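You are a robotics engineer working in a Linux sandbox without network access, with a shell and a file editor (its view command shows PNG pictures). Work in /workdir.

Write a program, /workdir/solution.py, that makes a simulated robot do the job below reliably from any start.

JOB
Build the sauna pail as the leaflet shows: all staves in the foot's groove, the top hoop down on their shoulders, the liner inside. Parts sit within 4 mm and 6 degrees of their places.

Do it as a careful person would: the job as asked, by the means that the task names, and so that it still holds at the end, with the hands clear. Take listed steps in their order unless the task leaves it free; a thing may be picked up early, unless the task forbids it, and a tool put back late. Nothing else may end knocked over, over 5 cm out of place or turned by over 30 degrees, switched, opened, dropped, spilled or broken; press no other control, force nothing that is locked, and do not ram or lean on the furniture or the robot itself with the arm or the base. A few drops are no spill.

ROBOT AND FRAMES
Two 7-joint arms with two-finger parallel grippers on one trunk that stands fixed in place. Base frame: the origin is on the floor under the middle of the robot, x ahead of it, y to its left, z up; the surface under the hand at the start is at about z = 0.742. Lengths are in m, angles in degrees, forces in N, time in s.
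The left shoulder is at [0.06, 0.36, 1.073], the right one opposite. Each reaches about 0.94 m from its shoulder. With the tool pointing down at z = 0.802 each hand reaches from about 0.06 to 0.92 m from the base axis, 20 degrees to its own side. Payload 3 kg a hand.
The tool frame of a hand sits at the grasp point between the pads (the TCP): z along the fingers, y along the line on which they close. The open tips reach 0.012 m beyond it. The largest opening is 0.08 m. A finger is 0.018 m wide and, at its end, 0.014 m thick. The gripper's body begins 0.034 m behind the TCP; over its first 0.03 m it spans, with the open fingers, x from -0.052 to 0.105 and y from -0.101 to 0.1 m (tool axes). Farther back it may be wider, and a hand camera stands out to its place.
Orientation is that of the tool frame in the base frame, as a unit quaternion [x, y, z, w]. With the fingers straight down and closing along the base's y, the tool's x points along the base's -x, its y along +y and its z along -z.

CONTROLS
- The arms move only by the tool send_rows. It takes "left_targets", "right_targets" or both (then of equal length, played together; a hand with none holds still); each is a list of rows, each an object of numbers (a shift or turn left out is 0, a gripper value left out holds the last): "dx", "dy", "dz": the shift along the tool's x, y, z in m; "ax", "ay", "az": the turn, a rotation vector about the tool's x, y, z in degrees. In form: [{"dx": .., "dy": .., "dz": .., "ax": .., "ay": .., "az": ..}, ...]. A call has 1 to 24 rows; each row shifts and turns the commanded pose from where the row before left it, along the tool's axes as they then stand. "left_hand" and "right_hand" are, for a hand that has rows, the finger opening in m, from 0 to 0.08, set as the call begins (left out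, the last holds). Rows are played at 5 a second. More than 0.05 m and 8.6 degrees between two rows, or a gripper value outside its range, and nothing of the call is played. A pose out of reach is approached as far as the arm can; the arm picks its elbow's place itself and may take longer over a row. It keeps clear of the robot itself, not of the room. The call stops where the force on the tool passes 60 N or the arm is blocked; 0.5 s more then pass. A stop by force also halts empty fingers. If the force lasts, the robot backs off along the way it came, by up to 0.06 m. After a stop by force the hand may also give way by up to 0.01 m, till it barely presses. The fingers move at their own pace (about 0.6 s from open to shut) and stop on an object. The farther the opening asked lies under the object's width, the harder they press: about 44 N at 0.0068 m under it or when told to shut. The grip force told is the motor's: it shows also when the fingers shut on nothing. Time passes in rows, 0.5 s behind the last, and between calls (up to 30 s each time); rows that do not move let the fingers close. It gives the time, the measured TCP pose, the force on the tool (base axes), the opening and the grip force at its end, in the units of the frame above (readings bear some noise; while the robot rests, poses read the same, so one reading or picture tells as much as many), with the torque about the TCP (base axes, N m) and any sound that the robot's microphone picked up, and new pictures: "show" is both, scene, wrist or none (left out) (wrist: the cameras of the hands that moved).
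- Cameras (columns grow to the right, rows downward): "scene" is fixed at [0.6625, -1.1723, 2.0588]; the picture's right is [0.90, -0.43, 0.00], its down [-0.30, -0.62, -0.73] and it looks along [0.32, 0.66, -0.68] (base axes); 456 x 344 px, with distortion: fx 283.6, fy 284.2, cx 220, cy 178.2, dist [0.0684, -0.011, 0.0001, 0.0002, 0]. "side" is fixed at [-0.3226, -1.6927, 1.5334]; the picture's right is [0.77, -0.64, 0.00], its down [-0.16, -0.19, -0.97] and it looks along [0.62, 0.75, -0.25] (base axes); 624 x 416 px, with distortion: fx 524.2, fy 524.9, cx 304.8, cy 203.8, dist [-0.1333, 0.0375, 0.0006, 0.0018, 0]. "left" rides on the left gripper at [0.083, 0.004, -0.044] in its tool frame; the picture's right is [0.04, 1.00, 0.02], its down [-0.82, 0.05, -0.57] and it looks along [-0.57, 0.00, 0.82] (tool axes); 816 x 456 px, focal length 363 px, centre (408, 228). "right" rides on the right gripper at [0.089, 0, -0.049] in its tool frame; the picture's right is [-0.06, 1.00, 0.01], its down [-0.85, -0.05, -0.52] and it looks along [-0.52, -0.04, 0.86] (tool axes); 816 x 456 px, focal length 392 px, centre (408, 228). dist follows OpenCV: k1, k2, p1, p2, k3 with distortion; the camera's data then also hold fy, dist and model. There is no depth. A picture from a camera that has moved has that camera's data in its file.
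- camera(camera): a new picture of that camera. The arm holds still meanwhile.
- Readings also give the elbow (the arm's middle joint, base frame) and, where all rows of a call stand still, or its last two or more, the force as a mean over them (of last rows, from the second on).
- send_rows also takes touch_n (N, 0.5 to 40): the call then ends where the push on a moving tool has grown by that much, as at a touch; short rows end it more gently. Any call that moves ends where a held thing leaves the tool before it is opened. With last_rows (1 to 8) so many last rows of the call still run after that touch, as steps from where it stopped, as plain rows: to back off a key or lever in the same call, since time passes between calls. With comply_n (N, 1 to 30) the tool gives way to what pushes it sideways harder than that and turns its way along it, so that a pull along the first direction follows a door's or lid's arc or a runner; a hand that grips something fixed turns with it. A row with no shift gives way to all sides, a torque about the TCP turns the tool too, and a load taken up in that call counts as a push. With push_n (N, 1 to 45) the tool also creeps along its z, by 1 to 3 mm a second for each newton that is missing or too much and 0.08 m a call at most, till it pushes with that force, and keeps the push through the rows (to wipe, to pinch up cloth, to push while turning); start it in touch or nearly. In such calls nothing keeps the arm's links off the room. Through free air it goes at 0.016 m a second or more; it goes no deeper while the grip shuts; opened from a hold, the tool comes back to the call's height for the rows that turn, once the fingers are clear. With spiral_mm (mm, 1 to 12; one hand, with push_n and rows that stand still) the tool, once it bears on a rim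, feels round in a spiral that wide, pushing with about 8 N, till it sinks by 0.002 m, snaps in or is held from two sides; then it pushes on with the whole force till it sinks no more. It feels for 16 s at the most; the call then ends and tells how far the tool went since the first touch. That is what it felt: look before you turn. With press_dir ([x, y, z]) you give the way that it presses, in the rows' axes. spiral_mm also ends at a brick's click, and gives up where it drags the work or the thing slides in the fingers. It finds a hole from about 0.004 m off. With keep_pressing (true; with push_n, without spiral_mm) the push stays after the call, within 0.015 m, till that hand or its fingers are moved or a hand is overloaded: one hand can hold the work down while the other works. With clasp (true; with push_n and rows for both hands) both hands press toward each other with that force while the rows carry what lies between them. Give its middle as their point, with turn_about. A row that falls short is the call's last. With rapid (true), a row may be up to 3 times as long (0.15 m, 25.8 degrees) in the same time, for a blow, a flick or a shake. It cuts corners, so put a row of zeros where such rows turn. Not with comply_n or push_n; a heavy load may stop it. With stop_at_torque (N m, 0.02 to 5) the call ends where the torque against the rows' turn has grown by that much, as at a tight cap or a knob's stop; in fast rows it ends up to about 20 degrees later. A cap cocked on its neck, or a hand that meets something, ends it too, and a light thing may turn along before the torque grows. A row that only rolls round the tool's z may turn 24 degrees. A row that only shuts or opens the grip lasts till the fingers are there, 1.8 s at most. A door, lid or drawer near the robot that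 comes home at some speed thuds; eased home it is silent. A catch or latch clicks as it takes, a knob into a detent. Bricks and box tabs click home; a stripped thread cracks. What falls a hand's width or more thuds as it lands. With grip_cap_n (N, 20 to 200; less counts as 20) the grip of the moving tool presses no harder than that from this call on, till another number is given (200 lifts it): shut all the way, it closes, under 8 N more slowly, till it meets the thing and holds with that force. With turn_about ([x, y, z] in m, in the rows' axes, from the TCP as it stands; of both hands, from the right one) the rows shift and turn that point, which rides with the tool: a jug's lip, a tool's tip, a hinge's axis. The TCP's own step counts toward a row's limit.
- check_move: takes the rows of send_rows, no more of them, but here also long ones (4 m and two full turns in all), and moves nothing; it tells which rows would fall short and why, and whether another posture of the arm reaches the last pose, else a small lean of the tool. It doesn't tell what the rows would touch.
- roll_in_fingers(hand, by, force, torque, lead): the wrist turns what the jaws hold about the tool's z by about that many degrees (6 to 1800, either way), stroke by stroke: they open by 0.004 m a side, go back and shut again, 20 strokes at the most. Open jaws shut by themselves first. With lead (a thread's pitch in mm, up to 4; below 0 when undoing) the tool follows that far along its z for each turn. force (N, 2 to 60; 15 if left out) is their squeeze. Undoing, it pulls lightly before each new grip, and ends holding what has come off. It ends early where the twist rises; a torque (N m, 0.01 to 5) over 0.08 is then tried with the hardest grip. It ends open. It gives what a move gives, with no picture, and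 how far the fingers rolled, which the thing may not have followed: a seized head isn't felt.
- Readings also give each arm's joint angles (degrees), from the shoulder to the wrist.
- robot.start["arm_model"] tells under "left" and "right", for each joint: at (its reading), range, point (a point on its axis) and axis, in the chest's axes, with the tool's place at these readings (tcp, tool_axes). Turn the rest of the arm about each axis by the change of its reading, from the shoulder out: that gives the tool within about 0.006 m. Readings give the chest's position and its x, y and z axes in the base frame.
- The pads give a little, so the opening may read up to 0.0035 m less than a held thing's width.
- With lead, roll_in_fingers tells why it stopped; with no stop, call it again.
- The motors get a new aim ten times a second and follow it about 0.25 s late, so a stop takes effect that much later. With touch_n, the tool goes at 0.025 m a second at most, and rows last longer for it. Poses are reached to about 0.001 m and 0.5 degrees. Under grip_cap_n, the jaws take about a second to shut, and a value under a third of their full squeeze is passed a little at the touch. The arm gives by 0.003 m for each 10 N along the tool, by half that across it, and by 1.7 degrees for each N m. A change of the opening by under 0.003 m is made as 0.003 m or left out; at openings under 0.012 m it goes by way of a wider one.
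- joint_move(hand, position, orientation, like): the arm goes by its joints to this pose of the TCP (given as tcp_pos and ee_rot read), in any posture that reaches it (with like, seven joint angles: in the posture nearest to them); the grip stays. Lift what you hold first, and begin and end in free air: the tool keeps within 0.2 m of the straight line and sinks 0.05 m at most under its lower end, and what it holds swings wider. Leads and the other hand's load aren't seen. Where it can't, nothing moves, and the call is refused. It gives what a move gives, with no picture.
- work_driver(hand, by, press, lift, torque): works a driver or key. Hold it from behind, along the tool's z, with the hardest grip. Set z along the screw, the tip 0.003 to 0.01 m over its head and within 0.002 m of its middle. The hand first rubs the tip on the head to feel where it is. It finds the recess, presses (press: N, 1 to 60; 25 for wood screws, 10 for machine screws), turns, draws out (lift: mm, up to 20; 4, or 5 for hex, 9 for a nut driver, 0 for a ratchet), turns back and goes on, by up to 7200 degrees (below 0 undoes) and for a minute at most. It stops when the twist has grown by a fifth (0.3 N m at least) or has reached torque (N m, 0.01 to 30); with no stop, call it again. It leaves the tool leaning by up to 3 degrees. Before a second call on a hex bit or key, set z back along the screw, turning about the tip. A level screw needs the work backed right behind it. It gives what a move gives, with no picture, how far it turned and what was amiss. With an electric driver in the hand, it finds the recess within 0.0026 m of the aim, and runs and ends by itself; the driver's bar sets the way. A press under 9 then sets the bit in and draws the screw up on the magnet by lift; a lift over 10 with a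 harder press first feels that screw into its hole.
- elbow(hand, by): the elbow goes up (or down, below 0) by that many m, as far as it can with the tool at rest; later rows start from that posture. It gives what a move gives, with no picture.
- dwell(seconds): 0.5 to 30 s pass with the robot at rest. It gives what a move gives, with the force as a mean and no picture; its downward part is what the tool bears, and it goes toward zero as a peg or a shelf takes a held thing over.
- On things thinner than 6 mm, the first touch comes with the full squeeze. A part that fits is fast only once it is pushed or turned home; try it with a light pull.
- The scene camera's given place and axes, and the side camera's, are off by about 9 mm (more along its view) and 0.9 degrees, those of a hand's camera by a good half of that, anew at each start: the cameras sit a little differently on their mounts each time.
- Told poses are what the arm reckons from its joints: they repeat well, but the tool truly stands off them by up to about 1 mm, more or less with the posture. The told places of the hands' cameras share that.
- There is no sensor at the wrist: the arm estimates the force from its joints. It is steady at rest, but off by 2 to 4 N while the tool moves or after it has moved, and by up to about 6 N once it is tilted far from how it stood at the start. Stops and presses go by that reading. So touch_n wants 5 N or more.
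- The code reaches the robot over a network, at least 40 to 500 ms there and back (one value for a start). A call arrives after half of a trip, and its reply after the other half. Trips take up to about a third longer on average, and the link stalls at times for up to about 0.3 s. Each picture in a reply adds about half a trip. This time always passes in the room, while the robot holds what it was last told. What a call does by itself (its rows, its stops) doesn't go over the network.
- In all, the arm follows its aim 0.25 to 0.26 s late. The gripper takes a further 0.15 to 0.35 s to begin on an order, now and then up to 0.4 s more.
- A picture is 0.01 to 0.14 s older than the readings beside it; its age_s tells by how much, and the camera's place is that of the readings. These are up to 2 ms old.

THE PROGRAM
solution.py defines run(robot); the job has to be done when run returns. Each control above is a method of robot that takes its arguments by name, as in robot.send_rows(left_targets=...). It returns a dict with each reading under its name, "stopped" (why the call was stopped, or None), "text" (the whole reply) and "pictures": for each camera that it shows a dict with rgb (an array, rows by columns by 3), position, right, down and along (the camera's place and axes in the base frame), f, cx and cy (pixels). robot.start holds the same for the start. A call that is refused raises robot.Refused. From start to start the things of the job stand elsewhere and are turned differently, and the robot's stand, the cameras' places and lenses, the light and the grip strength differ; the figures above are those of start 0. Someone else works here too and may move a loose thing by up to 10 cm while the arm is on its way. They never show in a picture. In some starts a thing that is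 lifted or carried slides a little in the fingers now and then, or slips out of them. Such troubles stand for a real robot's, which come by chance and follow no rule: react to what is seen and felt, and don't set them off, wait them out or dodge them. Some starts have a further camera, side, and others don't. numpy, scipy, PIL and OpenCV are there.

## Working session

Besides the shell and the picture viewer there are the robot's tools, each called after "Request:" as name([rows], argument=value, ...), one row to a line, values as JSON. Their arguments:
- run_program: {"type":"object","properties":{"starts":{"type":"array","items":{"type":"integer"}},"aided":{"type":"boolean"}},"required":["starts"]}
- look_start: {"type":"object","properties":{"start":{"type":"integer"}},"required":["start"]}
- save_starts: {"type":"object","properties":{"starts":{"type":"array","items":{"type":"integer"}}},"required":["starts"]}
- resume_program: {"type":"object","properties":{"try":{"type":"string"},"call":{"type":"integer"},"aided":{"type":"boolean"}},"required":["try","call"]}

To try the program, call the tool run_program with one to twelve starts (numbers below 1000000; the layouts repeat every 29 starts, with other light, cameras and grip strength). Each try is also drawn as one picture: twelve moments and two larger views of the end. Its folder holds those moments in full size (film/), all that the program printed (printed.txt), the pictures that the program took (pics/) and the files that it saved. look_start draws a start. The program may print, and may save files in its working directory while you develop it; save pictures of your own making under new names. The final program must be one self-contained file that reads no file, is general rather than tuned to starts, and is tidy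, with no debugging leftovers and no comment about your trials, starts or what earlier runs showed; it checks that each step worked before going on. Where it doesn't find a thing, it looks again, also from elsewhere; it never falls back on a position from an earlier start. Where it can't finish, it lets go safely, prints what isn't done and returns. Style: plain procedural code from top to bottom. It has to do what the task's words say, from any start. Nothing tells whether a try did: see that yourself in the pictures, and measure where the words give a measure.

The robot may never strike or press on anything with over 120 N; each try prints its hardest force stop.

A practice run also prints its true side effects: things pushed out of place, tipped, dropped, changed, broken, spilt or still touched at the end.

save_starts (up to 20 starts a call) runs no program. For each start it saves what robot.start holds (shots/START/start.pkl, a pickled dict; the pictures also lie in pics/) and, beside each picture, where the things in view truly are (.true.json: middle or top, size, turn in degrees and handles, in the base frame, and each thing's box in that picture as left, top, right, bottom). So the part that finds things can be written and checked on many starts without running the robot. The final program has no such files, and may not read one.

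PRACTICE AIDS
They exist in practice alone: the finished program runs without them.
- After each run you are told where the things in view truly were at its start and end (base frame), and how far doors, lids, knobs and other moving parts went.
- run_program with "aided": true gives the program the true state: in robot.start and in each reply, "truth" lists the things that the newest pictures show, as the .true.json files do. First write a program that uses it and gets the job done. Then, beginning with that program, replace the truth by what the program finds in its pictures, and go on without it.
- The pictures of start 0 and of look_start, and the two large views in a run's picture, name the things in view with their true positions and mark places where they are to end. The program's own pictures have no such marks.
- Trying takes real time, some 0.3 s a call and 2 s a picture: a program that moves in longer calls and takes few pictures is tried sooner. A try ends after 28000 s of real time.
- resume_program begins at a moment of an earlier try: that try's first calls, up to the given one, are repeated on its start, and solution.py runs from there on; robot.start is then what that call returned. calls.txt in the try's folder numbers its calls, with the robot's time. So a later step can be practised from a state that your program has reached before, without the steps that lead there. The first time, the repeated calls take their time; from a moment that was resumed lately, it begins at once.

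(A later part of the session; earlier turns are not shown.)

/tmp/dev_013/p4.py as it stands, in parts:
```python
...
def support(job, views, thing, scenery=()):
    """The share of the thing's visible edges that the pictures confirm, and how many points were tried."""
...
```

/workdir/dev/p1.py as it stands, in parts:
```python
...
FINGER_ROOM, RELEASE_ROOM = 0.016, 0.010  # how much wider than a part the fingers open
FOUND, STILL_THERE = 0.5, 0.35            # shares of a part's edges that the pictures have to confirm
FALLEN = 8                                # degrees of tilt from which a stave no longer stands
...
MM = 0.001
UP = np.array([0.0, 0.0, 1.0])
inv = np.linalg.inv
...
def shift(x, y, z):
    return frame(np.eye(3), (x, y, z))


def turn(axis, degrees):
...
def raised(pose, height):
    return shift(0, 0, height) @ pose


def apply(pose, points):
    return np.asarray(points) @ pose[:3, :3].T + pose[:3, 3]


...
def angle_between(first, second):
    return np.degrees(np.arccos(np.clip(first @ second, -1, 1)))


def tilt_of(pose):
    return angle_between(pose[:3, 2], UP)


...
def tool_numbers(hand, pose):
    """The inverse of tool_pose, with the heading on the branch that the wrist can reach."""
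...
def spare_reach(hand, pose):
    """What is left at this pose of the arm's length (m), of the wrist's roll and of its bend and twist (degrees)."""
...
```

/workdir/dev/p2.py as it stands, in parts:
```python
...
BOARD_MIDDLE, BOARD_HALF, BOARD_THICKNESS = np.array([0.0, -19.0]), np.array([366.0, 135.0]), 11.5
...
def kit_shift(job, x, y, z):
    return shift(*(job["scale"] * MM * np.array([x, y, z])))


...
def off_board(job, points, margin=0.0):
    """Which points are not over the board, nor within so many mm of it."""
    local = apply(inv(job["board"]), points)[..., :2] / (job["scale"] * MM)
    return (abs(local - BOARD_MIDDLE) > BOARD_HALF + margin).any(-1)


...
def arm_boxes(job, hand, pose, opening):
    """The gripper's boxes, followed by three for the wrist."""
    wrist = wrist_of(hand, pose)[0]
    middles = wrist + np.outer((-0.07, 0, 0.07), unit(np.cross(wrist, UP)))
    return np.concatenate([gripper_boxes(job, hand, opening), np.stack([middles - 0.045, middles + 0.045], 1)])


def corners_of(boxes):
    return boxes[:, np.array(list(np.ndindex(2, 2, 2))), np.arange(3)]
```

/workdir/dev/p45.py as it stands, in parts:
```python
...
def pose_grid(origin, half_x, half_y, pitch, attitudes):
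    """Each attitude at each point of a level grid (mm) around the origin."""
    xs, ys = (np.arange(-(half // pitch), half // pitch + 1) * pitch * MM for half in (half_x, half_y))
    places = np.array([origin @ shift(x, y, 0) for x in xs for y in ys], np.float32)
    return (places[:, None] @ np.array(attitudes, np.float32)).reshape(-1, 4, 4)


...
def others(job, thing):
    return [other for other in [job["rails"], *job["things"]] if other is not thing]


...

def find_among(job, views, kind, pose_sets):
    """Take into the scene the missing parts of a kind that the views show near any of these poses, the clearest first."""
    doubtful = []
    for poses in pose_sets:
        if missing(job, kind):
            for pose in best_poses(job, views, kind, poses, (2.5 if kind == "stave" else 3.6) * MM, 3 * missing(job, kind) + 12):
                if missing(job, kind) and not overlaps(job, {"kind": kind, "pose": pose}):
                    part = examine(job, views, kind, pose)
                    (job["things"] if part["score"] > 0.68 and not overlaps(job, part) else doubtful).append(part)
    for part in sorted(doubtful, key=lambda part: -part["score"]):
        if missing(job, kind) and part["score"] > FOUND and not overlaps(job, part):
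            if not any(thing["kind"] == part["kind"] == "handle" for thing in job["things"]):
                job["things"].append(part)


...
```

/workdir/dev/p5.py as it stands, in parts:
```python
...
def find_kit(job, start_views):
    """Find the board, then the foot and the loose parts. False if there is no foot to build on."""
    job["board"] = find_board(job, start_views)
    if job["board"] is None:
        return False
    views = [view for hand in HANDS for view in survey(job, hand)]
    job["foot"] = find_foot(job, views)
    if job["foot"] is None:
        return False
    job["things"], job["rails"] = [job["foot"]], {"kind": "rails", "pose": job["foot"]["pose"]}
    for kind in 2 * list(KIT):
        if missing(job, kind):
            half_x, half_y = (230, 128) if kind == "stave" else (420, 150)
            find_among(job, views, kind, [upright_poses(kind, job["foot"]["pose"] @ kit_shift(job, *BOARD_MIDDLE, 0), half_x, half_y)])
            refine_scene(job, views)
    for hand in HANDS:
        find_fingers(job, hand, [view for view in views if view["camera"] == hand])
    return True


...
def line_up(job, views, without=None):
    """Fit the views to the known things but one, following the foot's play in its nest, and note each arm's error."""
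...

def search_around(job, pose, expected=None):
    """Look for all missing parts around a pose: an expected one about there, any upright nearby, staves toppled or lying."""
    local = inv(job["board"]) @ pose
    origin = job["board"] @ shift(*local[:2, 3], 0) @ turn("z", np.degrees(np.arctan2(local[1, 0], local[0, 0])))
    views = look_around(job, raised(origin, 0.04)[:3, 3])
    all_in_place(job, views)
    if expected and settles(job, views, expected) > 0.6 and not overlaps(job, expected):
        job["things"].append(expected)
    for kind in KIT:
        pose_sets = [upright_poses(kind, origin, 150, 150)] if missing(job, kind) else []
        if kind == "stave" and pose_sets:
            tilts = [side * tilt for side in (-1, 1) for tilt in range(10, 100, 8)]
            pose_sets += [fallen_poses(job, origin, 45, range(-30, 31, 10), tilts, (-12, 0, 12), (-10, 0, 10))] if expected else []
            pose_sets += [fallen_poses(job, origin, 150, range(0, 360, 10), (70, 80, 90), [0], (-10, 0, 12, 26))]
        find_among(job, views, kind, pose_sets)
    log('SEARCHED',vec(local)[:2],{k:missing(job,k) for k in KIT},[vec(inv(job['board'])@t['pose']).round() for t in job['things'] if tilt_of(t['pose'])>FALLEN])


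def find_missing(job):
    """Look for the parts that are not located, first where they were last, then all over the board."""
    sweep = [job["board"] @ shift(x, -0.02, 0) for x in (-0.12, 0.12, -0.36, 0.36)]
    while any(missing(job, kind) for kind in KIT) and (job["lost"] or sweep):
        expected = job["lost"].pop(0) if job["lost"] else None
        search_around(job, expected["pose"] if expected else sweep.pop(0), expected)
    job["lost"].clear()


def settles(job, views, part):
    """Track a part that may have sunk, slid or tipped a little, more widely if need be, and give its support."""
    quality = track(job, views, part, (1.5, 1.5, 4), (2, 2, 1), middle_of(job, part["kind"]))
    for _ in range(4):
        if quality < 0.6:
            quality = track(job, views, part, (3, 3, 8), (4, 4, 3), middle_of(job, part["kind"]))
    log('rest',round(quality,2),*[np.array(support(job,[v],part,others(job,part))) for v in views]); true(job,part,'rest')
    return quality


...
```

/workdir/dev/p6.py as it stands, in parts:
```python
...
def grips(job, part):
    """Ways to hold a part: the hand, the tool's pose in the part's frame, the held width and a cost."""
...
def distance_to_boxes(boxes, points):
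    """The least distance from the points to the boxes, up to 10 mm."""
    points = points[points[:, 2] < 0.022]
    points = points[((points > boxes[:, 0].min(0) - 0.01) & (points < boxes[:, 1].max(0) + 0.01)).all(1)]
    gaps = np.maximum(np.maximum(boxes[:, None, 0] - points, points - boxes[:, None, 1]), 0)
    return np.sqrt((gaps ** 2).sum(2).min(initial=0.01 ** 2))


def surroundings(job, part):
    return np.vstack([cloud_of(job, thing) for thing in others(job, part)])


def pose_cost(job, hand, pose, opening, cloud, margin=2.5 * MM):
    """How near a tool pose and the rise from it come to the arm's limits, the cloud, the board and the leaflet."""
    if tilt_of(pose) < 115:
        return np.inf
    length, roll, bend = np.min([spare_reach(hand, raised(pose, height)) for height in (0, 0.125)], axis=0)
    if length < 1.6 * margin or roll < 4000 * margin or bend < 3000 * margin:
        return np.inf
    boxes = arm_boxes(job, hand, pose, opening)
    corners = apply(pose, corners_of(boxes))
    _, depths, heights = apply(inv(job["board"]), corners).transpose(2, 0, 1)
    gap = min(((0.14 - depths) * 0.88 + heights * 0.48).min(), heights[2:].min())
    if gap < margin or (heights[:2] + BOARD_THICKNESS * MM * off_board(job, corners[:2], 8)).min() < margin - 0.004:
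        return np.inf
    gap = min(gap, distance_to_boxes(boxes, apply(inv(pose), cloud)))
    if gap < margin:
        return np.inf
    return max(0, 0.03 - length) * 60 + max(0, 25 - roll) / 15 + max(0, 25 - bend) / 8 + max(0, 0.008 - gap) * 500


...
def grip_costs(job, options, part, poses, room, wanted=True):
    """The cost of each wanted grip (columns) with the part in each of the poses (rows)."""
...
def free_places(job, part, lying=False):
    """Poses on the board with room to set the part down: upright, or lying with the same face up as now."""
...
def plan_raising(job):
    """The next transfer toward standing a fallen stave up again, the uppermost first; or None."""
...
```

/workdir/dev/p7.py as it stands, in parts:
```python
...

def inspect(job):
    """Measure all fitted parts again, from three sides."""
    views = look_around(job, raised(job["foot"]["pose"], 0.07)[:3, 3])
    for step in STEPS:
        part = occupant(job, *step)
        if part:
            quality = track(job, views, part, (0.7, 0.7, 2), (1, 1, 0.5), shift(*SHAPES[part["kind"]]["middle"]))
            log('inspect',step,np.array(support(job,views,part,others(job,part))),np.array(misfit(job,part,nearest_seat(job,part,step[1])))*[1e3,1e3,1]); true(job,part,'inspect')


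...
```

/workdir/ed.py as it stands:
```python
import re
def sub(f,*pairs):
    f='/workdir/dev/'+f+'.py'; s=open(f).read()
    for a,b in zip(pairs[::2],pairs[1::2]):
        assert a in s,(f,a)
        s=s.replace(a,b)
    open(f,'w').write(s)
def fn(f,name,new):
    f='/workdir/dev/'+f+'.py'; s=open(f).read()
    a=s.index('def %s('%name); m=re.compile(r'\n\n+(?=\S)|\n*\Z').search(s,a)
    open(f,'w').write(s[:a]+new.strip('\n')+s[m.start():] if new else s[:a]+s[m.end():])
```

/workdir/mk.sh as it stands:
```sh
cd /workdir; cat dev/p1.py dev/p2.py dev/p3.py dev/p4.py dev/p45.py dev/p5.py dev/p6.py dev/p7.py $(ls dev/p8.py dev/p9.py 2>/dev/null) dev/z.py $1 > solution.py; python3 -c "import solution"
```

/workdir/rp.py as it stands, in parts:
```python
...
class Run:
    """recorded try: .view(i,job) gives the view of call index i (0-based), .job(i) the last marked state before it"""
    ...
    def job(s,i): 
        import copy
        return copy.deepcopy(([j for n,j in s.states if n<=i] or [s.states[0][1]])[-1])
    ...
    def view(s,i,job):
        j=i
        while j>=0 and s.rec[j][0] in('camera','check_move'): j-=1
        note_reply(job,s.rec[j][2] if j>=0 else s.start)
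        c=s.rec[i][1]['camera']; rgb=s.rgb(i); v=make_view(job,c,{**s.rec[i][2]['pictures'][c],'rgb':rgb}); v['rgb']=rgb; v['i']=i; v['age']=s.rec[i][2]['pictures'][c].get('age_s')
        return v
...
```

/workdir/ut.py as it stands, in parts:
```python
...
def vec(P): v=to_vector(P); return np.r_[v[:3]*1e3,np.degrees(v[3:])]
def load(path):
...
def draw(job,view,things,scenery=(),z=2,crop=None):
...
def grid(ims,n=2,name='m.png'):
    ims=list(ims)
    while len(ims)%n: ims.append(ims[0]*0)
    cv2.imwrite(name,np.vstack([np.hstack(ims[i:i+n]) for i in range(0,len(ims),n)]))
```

```bash
cd /workdir && python3 - <<'E'
from ed import *
sub('p6','if length < 1.6 * margin or','if length < margin or',
'''    return max(0, 0.03 - length) * 60 + max(0, 25 - roll) / 15 + max(0, 25 - bend) / 8 + max(0, 0.008 - gap) * 500
''','''    stretch = max(0, 0.03 - length) * 60 + max(0, 0.006 - length) * 1000
    return stretch + max(0, 25 - roll) / 15 + max(0, 25 - bend) / 10 + max(0, 0.008 - gap) * 500
''')
E
sh mk.sh; (python3 t9.py 2 & python3 t9.py 17 0; wait)
cat > t21.py <<'E'
from rp import *
R=Run('014_start2'); job=R.job(210); job['lost']=[]
c=[c for c in R.cams if c>161][:3]
V=line_up(job,[R.view(i,job) for i in c])
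import ut
ut.look_around=lambda *a: V
t0=time.time()
search_around(job,job['board']@shift(-.061,-.129,.01)@turn('z',-90),dict(kind='stave',pose=job['board']@shift(-.061,-.129,.01)@turn('z',-90)))
print(time.time()-t0)
pickle.dump({k:v for k,v in job.items() if k!='reply'},open('/tmp/j.pkl','wb'))
for i in range(4):
    t0=time.time(); p=plan_raising(job)
    if not p: break
    g=p['grip']; print(g['hand'],round(g['width']*1e3),p['cost'],vec(inv(job['board'])@p['part']['pose']),vec(inv(job['board'])@p['goal']),vec(g['pose'])[:3],tool_numbers(g['hand'],p['part']['pose']@g['pose']),tool_numbers(g['hand'],p['goal']@g['pose']),time.time()-t0)
    p['part']['pose']=p['goal']
E
python3 t21.py
```

```text
17 11 [ 0.79 -0.09] haRe25(3.6) 1R25(1.9) 2R0(0.1) 3R0(0.0) 4R0(0.3) 7R35(6.0) 6Re20(7.3)>[ -61 -127  -90] 6R8(0.2) 5Le20(7.4)>[ -61 -127  -90] 5R0(0.0) hoL8(1.8) P12234566 liR0(1.8) 34
0 11 [ 0.8  -0.27] haRe15(2.6) 1R15(2.4) 2R0(0.0) 3R0(0.0) 4R8(0.4) 7R25(2.2) 6R0(2.2) 5Re25(8.7)>[ -60 -125   90] 5R0(0.0) hoR8(1.7) P11234566 liR0(1.8) 31
2 11 [ 0.81 -0.14] haRe25(3.6) 1Le20(9.2)>[   0 -129  -90] 1Re42(18.6)>[309   0 135] 1R15(1.6) 2R0(0.0) 3R0(0.0) 4R15(0.7) 7Le8(24.0)>[-221 -113 -135] 7L42(12.2)T4 6R15(2.0) 5R0(0.0) hoL25(5.9) P11234566 liR0(1.7) 78
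views [ -0.2    0.15   0.01   0.02   0.03   0.02   0.88 242.5 ] [  0.11   0.24   0.2   -0.     0.01   0.01   0.85 252.  ] [ 0.03 -0.01  0.03]
check st 0.87/212/0.0 st 0.87/171/0.0 st 0.91/250/0.0 st 0.62/256/0.9 ho 0.84/179/0.0 li 0.87/109/0.1 st 0.89/202/0.1
rest 0.36 [ 0.37 85.5 ] [ 0.33 97.  ] [  0.35 111.  ]
cand stave [ -73. -197.   -0.    0.    0.  -10.] [0.34 0.35]
cand stave [-169.  -213.   -11.5    0.    -0.     0. ] [0.53 0.48]
cand stave [ -77.  -197.   -11.5    0.     0.   -10. ] [0.35 0.36]
cand stave [  35. -213.   -0.    0.   -0.    0.] [0.39 0.35]
cand stave [ -89. -193.    0.    0.    0.  -10.] [0.36 0.47]
cand stave [-193.  -213.   -11.5    0.    -0.     0. ] [0.56 0.5 ]
cand stave [ -81.  -177.   -11.5    0.     0.   -10. ] [0.48 0.4 ]
cand stave [ -69.  -177.   -11.5    0.     0.   -10. ] [0.43 0.39]
cand stave [ -69. -177.   -0.    0.    0.  -10.] [0.41 0.39]
cand stave [ -45. -201.   -0.    0.    0.  -10.] [0.31 0.31]
cand stave [  67. -201.    0.    0.    0.  -10.] [0.37 0.35]
cand stave [ -41. -185.    0.    0.    0.  -10.] [0.36 0.36]
cand stave [  63.  -201.   -11.5    0.     0.   -10. ] [0.42 0.39]
cand stave [  51. -213.    0.    0.   -0.    0.] [0.4  0.38]
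cand stave [  63. -213.   -0.    0.   -0.    0.] [0.36 0.38]
cand stave [ -57.  -181.   -11.5    0.     0.   -10. ] [0.35 0.41]
cand stave [ -69. -213.   -0.    0.   -0.    0.] [0.38 0.4 ]
cand stave [ -81. -181.   -0.    0.   -0.    0.] [0.45 0.42]
cand stave [ -51.   -129.      4.43  -60.94   51.13  -67.86] [0.8  0.53 0.58 0.54]
cand stave [ -41.   -134.     19.5   -67.53   45.55  -77.76] [0.56 0.43 0.46 0.53]
cand stave [ -51.   -129.      7.94  -35.58   52.76  -79.75] [0.35 0.38 0.36 0.4 ]
cand stave [ -51.   -129.      5.76  -25.86   38.34  -83.7 ] [0.35 0.4  0.34 0.44]
cand stave [ -56.   -124.     -3.08  -30.74   45.57  -81.89] [0.36 0.41 0.39 0.4 ]
cand stave [ -46.   -129.     16.92  -30.74   45.57  -81.89] [0.33 0.42 0.37 0.43]
cand stave [ -61.   -129.      2.23  -30.6    36.46  -94.99] [0.35 0.42 0.35 0.4 ]
cand stave [ -16.   -134.      7.94  -48.55   46.89 -100.95] [0.41 0.29 0.4  0.32]
cand stave [ -51.   -134.     15.76  -25.86   38.34  -83.7 ] [0.35 0.39 0.35 0.44]
cand stave [ -31.   -134.     -4.24  -35.38   34.17 -106.23] [0.36 0.35 0.39 0.39]
cand stave [ -46.   -139.      6.92  -30.74   45.57  -81.89] [0.27 0.39 0.37 0.44]
cand stave [ -46.   -129.     13.47  -45.19   45.19  -81.53] [0.34 0.4  0.31 0.45]
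cand stave [ 69.   -84.     4.71  79.78  -6.98  -8.32] [0.38 0.36 0.35 0.39]
cand stave [ 84.   -84.     5.05  90.     0.     0.  ] [0.37 0.39 0.35 0.36]
cand stave [-31.   -74.    -4.95  90.     0.     0.  ] [0.42 0.33 0.37 0.44]
cand stave [ 49.   -79.    -5.29  79.78  -6.98  -8.32] [0.34 0.34 0.33 0.34]
cand stave [ 89.   -84.    -4.95  90.     0.     0.  ] [0.32 0.38 0.28 0.32]
cand stave [  29.   -119.     16.71   65.76  -55.18  -65.76] [0.42 0.49 0.37 0.41]
cand stave [ 29.   -79.    31.05  89.75  -7.85  -7.85] [0.29 0.23 0.23 0.34]
cand stave [ 64.   -89.     4.22  69.81  -6.11  -8.72] [0.27 0.3  0.28 0.38]
cand stave [  89.   -104.     -4.95   90.      0.      0.  ] [0.29 0.34 0.29 0.37]
SEARCHED [ -61. -129.] {'stave': 0, 'hoop': 0, 'liner': 0} [array([ -51., -129.,    6.,  -69.,   54.,  -66.])]
72.1472897529602
```

```bash
cd /workdir && cat > t22.py <<'E'
from rp import *
R=Run('014_start2'); job=pickle.load(open('/tmp/j.pkl','rb'))
c=[c for c in R.cams if c>161][:3]
V=line_up(job,[R.view(i,job) for i in c])
F=job['things'][-2:]
for t in F: print(vec(inv(job['board'])@t['pose']),[np.array(support(job,[v],t,others(job,t))) for v in V])
grid([draw(job,v,F,others(job,None),z=1) for v in V],2)
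E
python3 t22.py
```

```text
views [ -0.36   0.     0.03   0.04   0.01   0.04   0.88 242.5 ] [  0.1    0.19   0.14   0.01   0.01   0.01   0.86 248.5 ] [ 0.03 -0.02  0.04]
[ -50.84 -129.44    6.03  -68.61   53.85  -65.67] [array([  0.78, 107.  ]), array([  0.71, 112.  ]), array([  0.84, 107.5 ])]
[-192.87 -214.09  -11.5     0.02   -0.      1.48] [array([0., 0.]), array([ 0.55, 86.5 ]), array([ 0.53, 46.  ])]
```

View /workdir/m.png

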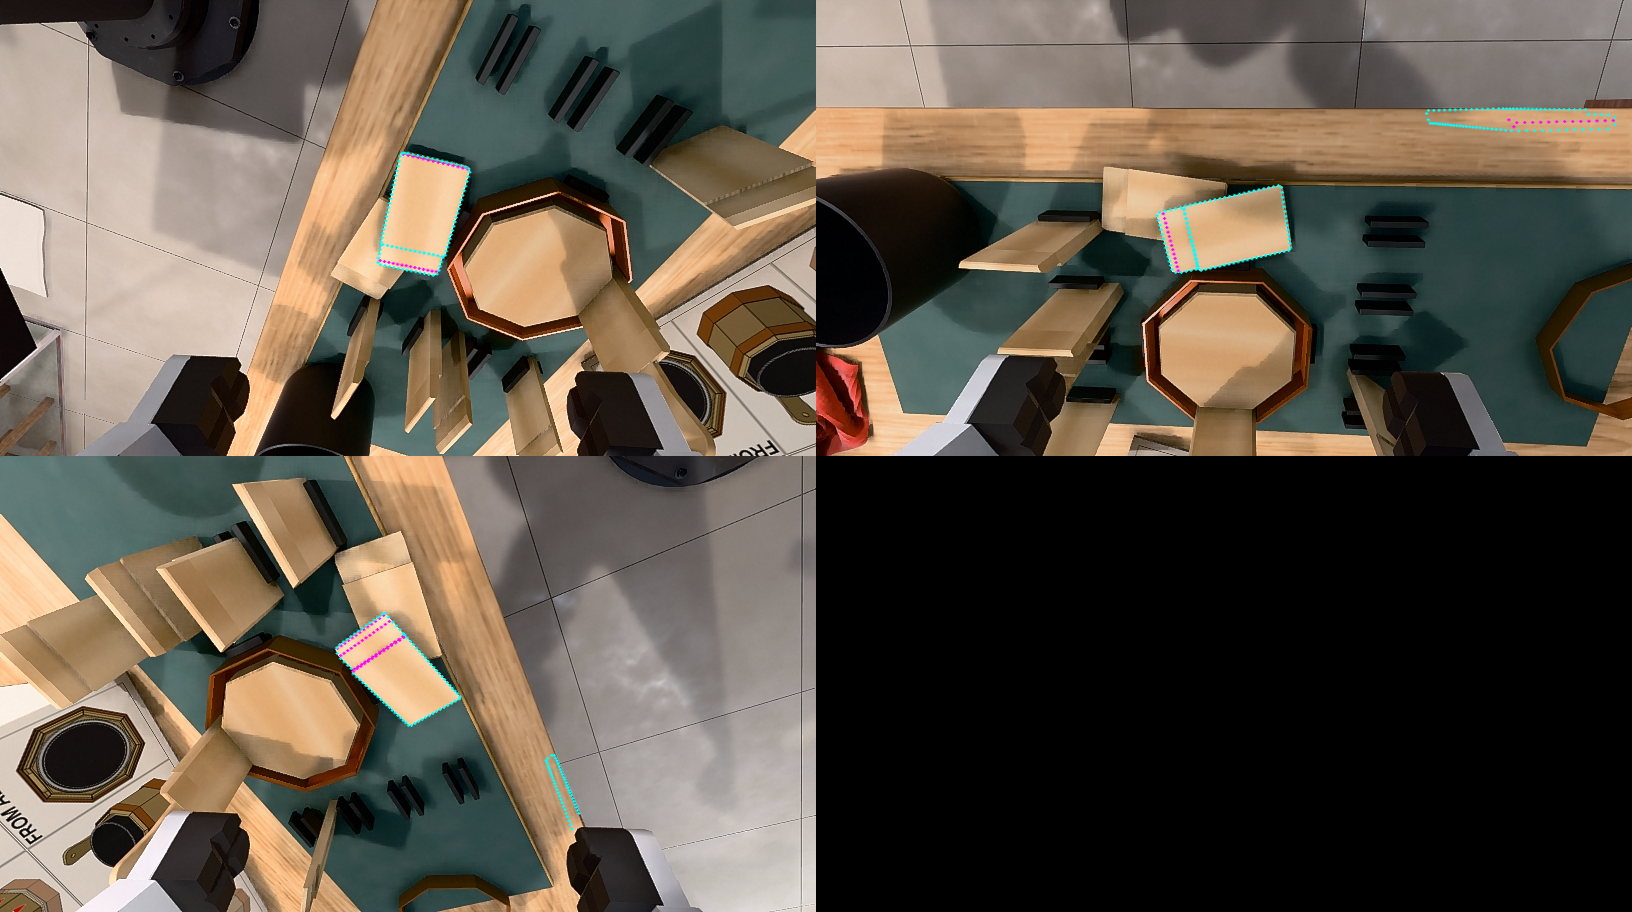

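```bash
cd /workdir && python3 - <<'E'
from ed import *
fn('p45','upright_poses','''
def upright_poses(job, kind, origin, half_x, half_y):
    """Poses of a part that stands on the board or on the bench close by it, within so many mm of the origin."""
    pitch, yaws = {"stave": (4, np.arange(0, 180, 10)), "hoop": (6, np.arange(0, 45, 7.5)), "liner": (6, [0])}[kind]
    poses = pose_grid(origin, half_x, half_y, pitch, [turn("z", yaw) for yaw in yaws])
    inside, outside = (0, 45) if kind == "stave" else (-70, 150)
    beside = off_board(job, poses[:, :3, 3], inside) & ~off_board(job, poses[:, :3, 3], outside)
    return np.concatenate([poses[~off_board(job, poses[:, :3, 3], -inside)], raised(poses[beside], -BOARD_THICKNESS * MM)])
''')
sub('p45','def find_among(job, views, kind, pose_sets):','def find_among(job, views, kind, pose_sets, least):','part["score"] > FOUND and','part["score"] > least and')
sub('p5','upright_poses(kind, job["foot"]["pose"] @ kit_shift(job, *BOARD_MIDDLE, 0), half_x, half_y)])','upright_poses(job, kind, middle, half_x, half_y)], FOUND)',
'''            half_x, half_y = (230''','''            middle = job["foot"]["pose"] @ kit_shift(job, *BOARD_MIDDLE, 0)
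            half_x, half_y = (230''',
'''{"kind": "rails", "pose": job["foot"]["pose"]}
''','''{"kind": "rails", "pose": job["foot"]["pose"]}
    job["board"] = job["foot"]["pose"]
''',
'upright_poses(kind, origin','upright_poses(job, kind, origin','def search_around(job, pose, expected=None):','def search_around(job, pose, expected, least):','find_among(job, views, kind, pose_sets)','find_among(job, views, kind, pose_sets, least)',
'def find_missing(job):','def find_missing(job, least=SURE):','sweep.pop(0), expected)','sweep.pop(0), expected, least)','expected) > 0.6 and','expected) > SURE and','if quality < 0.6:','if quality < SURE:')
sub('p7','if quality < 0.6:','if quality < SURE:','''            inspect(job)
            find_missing(job)''','''            inspect(job)
            find_missing(job, FOUND)''')
sub('p1','FOUND, STILL_THERE = 0.5, 0.35            #','SURE, FOUND, STILL_THERE = 0.6, 0.5, 0.35  #')
E
sh mk.sh; cat t17.py; cat >> t21.py <<'E'
E
python3 - <<'E'
s=open('/workdir/t21.py').read()
a=s.index('search_around'); b=s.index('print(time.time()-t0)')
s=s[:a]+"job['lost']=[dict(kind='stave',pose=job['board']@shift(x,-.129,.01)@turn('z',-90)) for x in(-.061,0)]; find_missing(job)\n"+s[b:]
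open('/workdir/t21.py','w').write(s)
E
python3 t21.py | grep -v cand
```

```text
from rp import *
verbose='-v' in sys.argv
ut.log=lambda *a: (verbose or a[0]!='cand') and print('   ',*a)
for s in sys.argv[1:]:
    if s=='-v': continue
    if '_' in s: R=Run(s); job=R.fresh(); V=[R.view(i,job) for i in R.cams[:12]]; T=R.truth(R.cams[:12]); k=0; B=job['board']
    else: job,V,T,k=load(f'runs/011_start{s}/views.pkl'); B=find_board(job,V[:-12]); V=V[-12:]
    ut.find_board=lambda *a:B; ut.survey=lambda job,h:[v for v in V if v['camera']==h]
    t0=time.time(); ff=ut.find_fingers; ut.find_fingers=lambda job,h,v:ff({**job,"mount":dict(job["mount"])},h,v); find_kit(job,None); ut.find_fingers=ff
    d=np.array([min(((t['pose']-u['pose'])[:3,3]*1e3 for u in T),key=norm) for t in job['things'] if t['kind']!='hoop'])
    print(s,round(k,3),round(job['scale'],3),len(job['things']),d.mean(0),d.std(0),np.array([support(job,V,t,others(job,t))[0] for t in job['things']]),round(time.time()-t0),flush=True)
views [ -0.2    0.15   0.01   0.02   0.03   0.02   0.88 242.5 ] [  0.11   0.24   0.2   -0.     0.01   0.01   0.85 252.  ] [ 0.03 -0.01  0.03]
check st 0.87/212/0.0 st 0.87/171/0.0 st 0.91/250/0.0 st 0.62/256/0.9 ho 0.84/179/0.0 li 0.87/109/0.1 st 0.89/202/0.1
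rest 0.36 [ 0.37 85.5 ] [ 0.33 97.  ] [  0.35 111.  ]
SEARCHED [ -61. -129.] {'stave': 1, 'hoop': 0, 'liner': 0} [array([ -51., -129.,    6.,  -69.,   54.,  -66.])]
check st 0.87/212/0.0 st 0.87/171/0.0 st 0.91/250/0.0 st 0.62/256/0.9 ho 0.84/179/0.0 li 0.87/109/0.1 st 0.89/202/0.1 st 0.80/326/0.0
rest 0.36 [ 0.37 97.5 ] [ 0.28 97.5 ] [ 0.4 94. ]
SEARCHED [   0. -129.] {'stave': 0, 'hoop': 0, 'liner': 0} [array([ -51., -129.,    6.,  -69.,   54.,  -66.]), array([   4., -129.,    5.,  -65.,   75.,  -74.])]
88.66437983512878
```

```bash
cd /workdir && cat > t23.py <<'E'
from rp import *
job=pickle.load(open('/tmp/j.pkl','rb'))
for part in filter(has_fallen,job['things']):
    O=grips(job,part); cloud=surroundings(job,part); print(len(O),part['pose'][2,:3])
    n=0
    for g in O:
        P=part['pose']@g['pose']
        if tilt_of(P)>125 and g['hand']=='right':
            b=arm_boxes(job,g['hand'],P,g['width']+FINGER_ROOM); H=apply(inv(job['board'])@P,corners_of(b))[...,2].min(1)*1e3
            d=distance_to_boxes(b,apply(inv(P),cloud))*1e3
            if d>0.5 and n<25: n+=1; print(vec(g['pose'])[:3],round(angle_between(g['pose'][:3,2],-UP)),np.array(spare_reach(g['hand'],P)),H[:2].min().round(1),H[2:].min().round(1),round(d,1),pose_cost(job,g['hand'],P,g['width']+FINGER_ROOM,cloud))
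    print(len(free_places(job,part)),len(free_places(job,part,True)))
E
python3 t23.py
```

```text
1009 [ 0.04 -0.99  0.15]
52 14
1009 [-0.01 -1.    0.  ]
[ 0.   -9.9  63.93] 105 [ 0.14 -5.77 46.97] 0.7 16.8 4.1 inf
[ 0.   -9.9  63.93] 105 [  0.14 153.77  46.97] 0.7 16.8 4.1 1.9311681196402513
[  0.   -10.33  63.93] 110 [  0.12 151.24  53.08] 0.7 16.3 8.8 0.0
[  0.   -10.66  63.93] 115 [  0.11 149.38  59.28] 0.7 15.7 8.2 0.0
[  0.   -10.66  74.24] 115 [  0.12 149.36  58.15] 0.8 15.7 2.9 2.549451338237591
[  0.   -10.87  63.93] 120 [  0.1  148.05  65.56] 0.7 14.9 7.1 0.47315908491728276
[  0.   -10.87  74.24] 120 [  0.1  147.95  64.35] 0.8 14.9 6.8 0.6039270621804013
[  0.   -10.97  63.93] 125 [  0.08 147.16  71.91] 0.8 14.0 2.8 2.595347008977409
[  0.   -10.97  74.24] 125 [  0.09 146.98  70.61] 0.8 14.0 1.3 inf
44 14
```

```bash
cd /workdir && cat > t23.py <<'E'
from rp import *
job=pickle.load(open('/tmp/j.pkl','rb'))
part=list(filter(has_fallen,job['things']))[1]
O=[g for g in grips(job,part) if g['name'][2]>=38*11]; print(len(O))
L=free_places(job,part,True); G=free_places(job,part)
ang=np.array([angle_between(g['pose'][:3,2],-UP) for g in O]).round().astype(int)
for P,c in zip(L,grip_costs(job,O,part,L,FINGER_ROOM)): print(apply(inv(job['board'])@P,[0,0,.05])*1e3,(inv(job['board'])@P)[:2,2],sorted(set(ang[np.isfinite(c)])))
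for P,c in zip(G[:16],grip_costs(job,O,part,G[:16],RELEASE_ROOM)): print(vec(inv(job['board'])@P)[[0,1,5]],sorted(set(ang[np.isfinite(c)])))
print(sorted(set(ang)))
for t in job['things']: print(t['kind'],vec(inv(job['board'])@t['pose']).round())
E
python3 t23.py
```

```text
261
[232.01  19.06   5.05] [-0.  1.] [82, 90, 98]
[233.12  19.52   5.05] [-0.71  0.71] []
[232.01  22.18   5.05] [-0. -1.] [98]
[230.91  21.73   5.05] [ 0.71 -0.71] []
[-232.01   19.06    5.05] [-0.  1.] [120, 125]
[-232.01   22.18    5.05] [-0. -1.] [55, 60, 65, 70, 75]
[-232.01  -47.96    5.05] [-0.  1.] [98, 105, 110, 115, 120, 125]
[-230.91  -45.3     5.05] [-0.71 -0.71] [55, 60, 65, 70, 75, 82, 90]
[-232.01  -44.84    5.05] [-0. -1.] [60, 65, 70, 75, 82, 90, 98]
[-233.12  -47.5     5.05] [0.71 0.71] [98, 105, 110, 115, 120, 125, 132]
[-221.7  -114.99    5.05] [-0.  1.] [82, 90, 98, 105, 110, 115, 120, 125]
[-221.7  -111.87    5.05] [-0. -1.] [40, 48, 55, 60, 65, 70, 75, 82, 90, 98, 105, 110, 115]
[310.91  -0.     5.05] [-1.  0.] []
[307.79  -0.     5.05] [ 1. -0.] [40, 48]
[232.01  20.62   0.  ] []
[232.01  20.62  45.  ] []
[232.01  20.62  90.  ] [32]
[232.01  20.62 135.  ] [32, 40]
[232.01  20.62 180.  ] []
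[ 232.01   20.62 -135.  ] []
[232.01  20.62 -90.  ] []
[232.01  20.62 -45.  ] []
[-232.01   20.62    0.  ] [32, 40]
[-232.01   20.62   45.  ] []
[-232.01   20.62   90.  ] []
[-232.01   20.62  135.  ] []
[-232.01   20.62  180.  ] []
[-232.01   20.62 -135.  ] []
[-232.01   20.62  -90.  ] []
[-232.01   20.62  -45.  ] [32, 40, 48, 55, 60, 65]
[32, 40, 48, 55, 60, 65, 70, 75, 82, 90, 98, 105, 110, 115, 120, 125, 132, 140]
foot [ 0. -0. -0. -0. -0.  0.]
stave [146. -15.  -0.   0.   0.  -1.]
stave [144.  79.   0.   0.   0.   0.]
handle [   1.   69.    3.    0.    1. -180.]
stave [ 132.  -53.    0.   -0.    0. -180.]
stave [ 144. -118.    0.   -0.    0. -180.]
hoop [-373.  -17.    0.    0.    0.   26.]
liner [ 289. -111.    0.   -0.    0.   -0.]
stave [-144.   47.    0.    0.    0.  -37.]
stave [ -51. -129.    6.  -69.   54.  -66.]
stave [   4. -129.    5.  -65.   75.  -74.]
```

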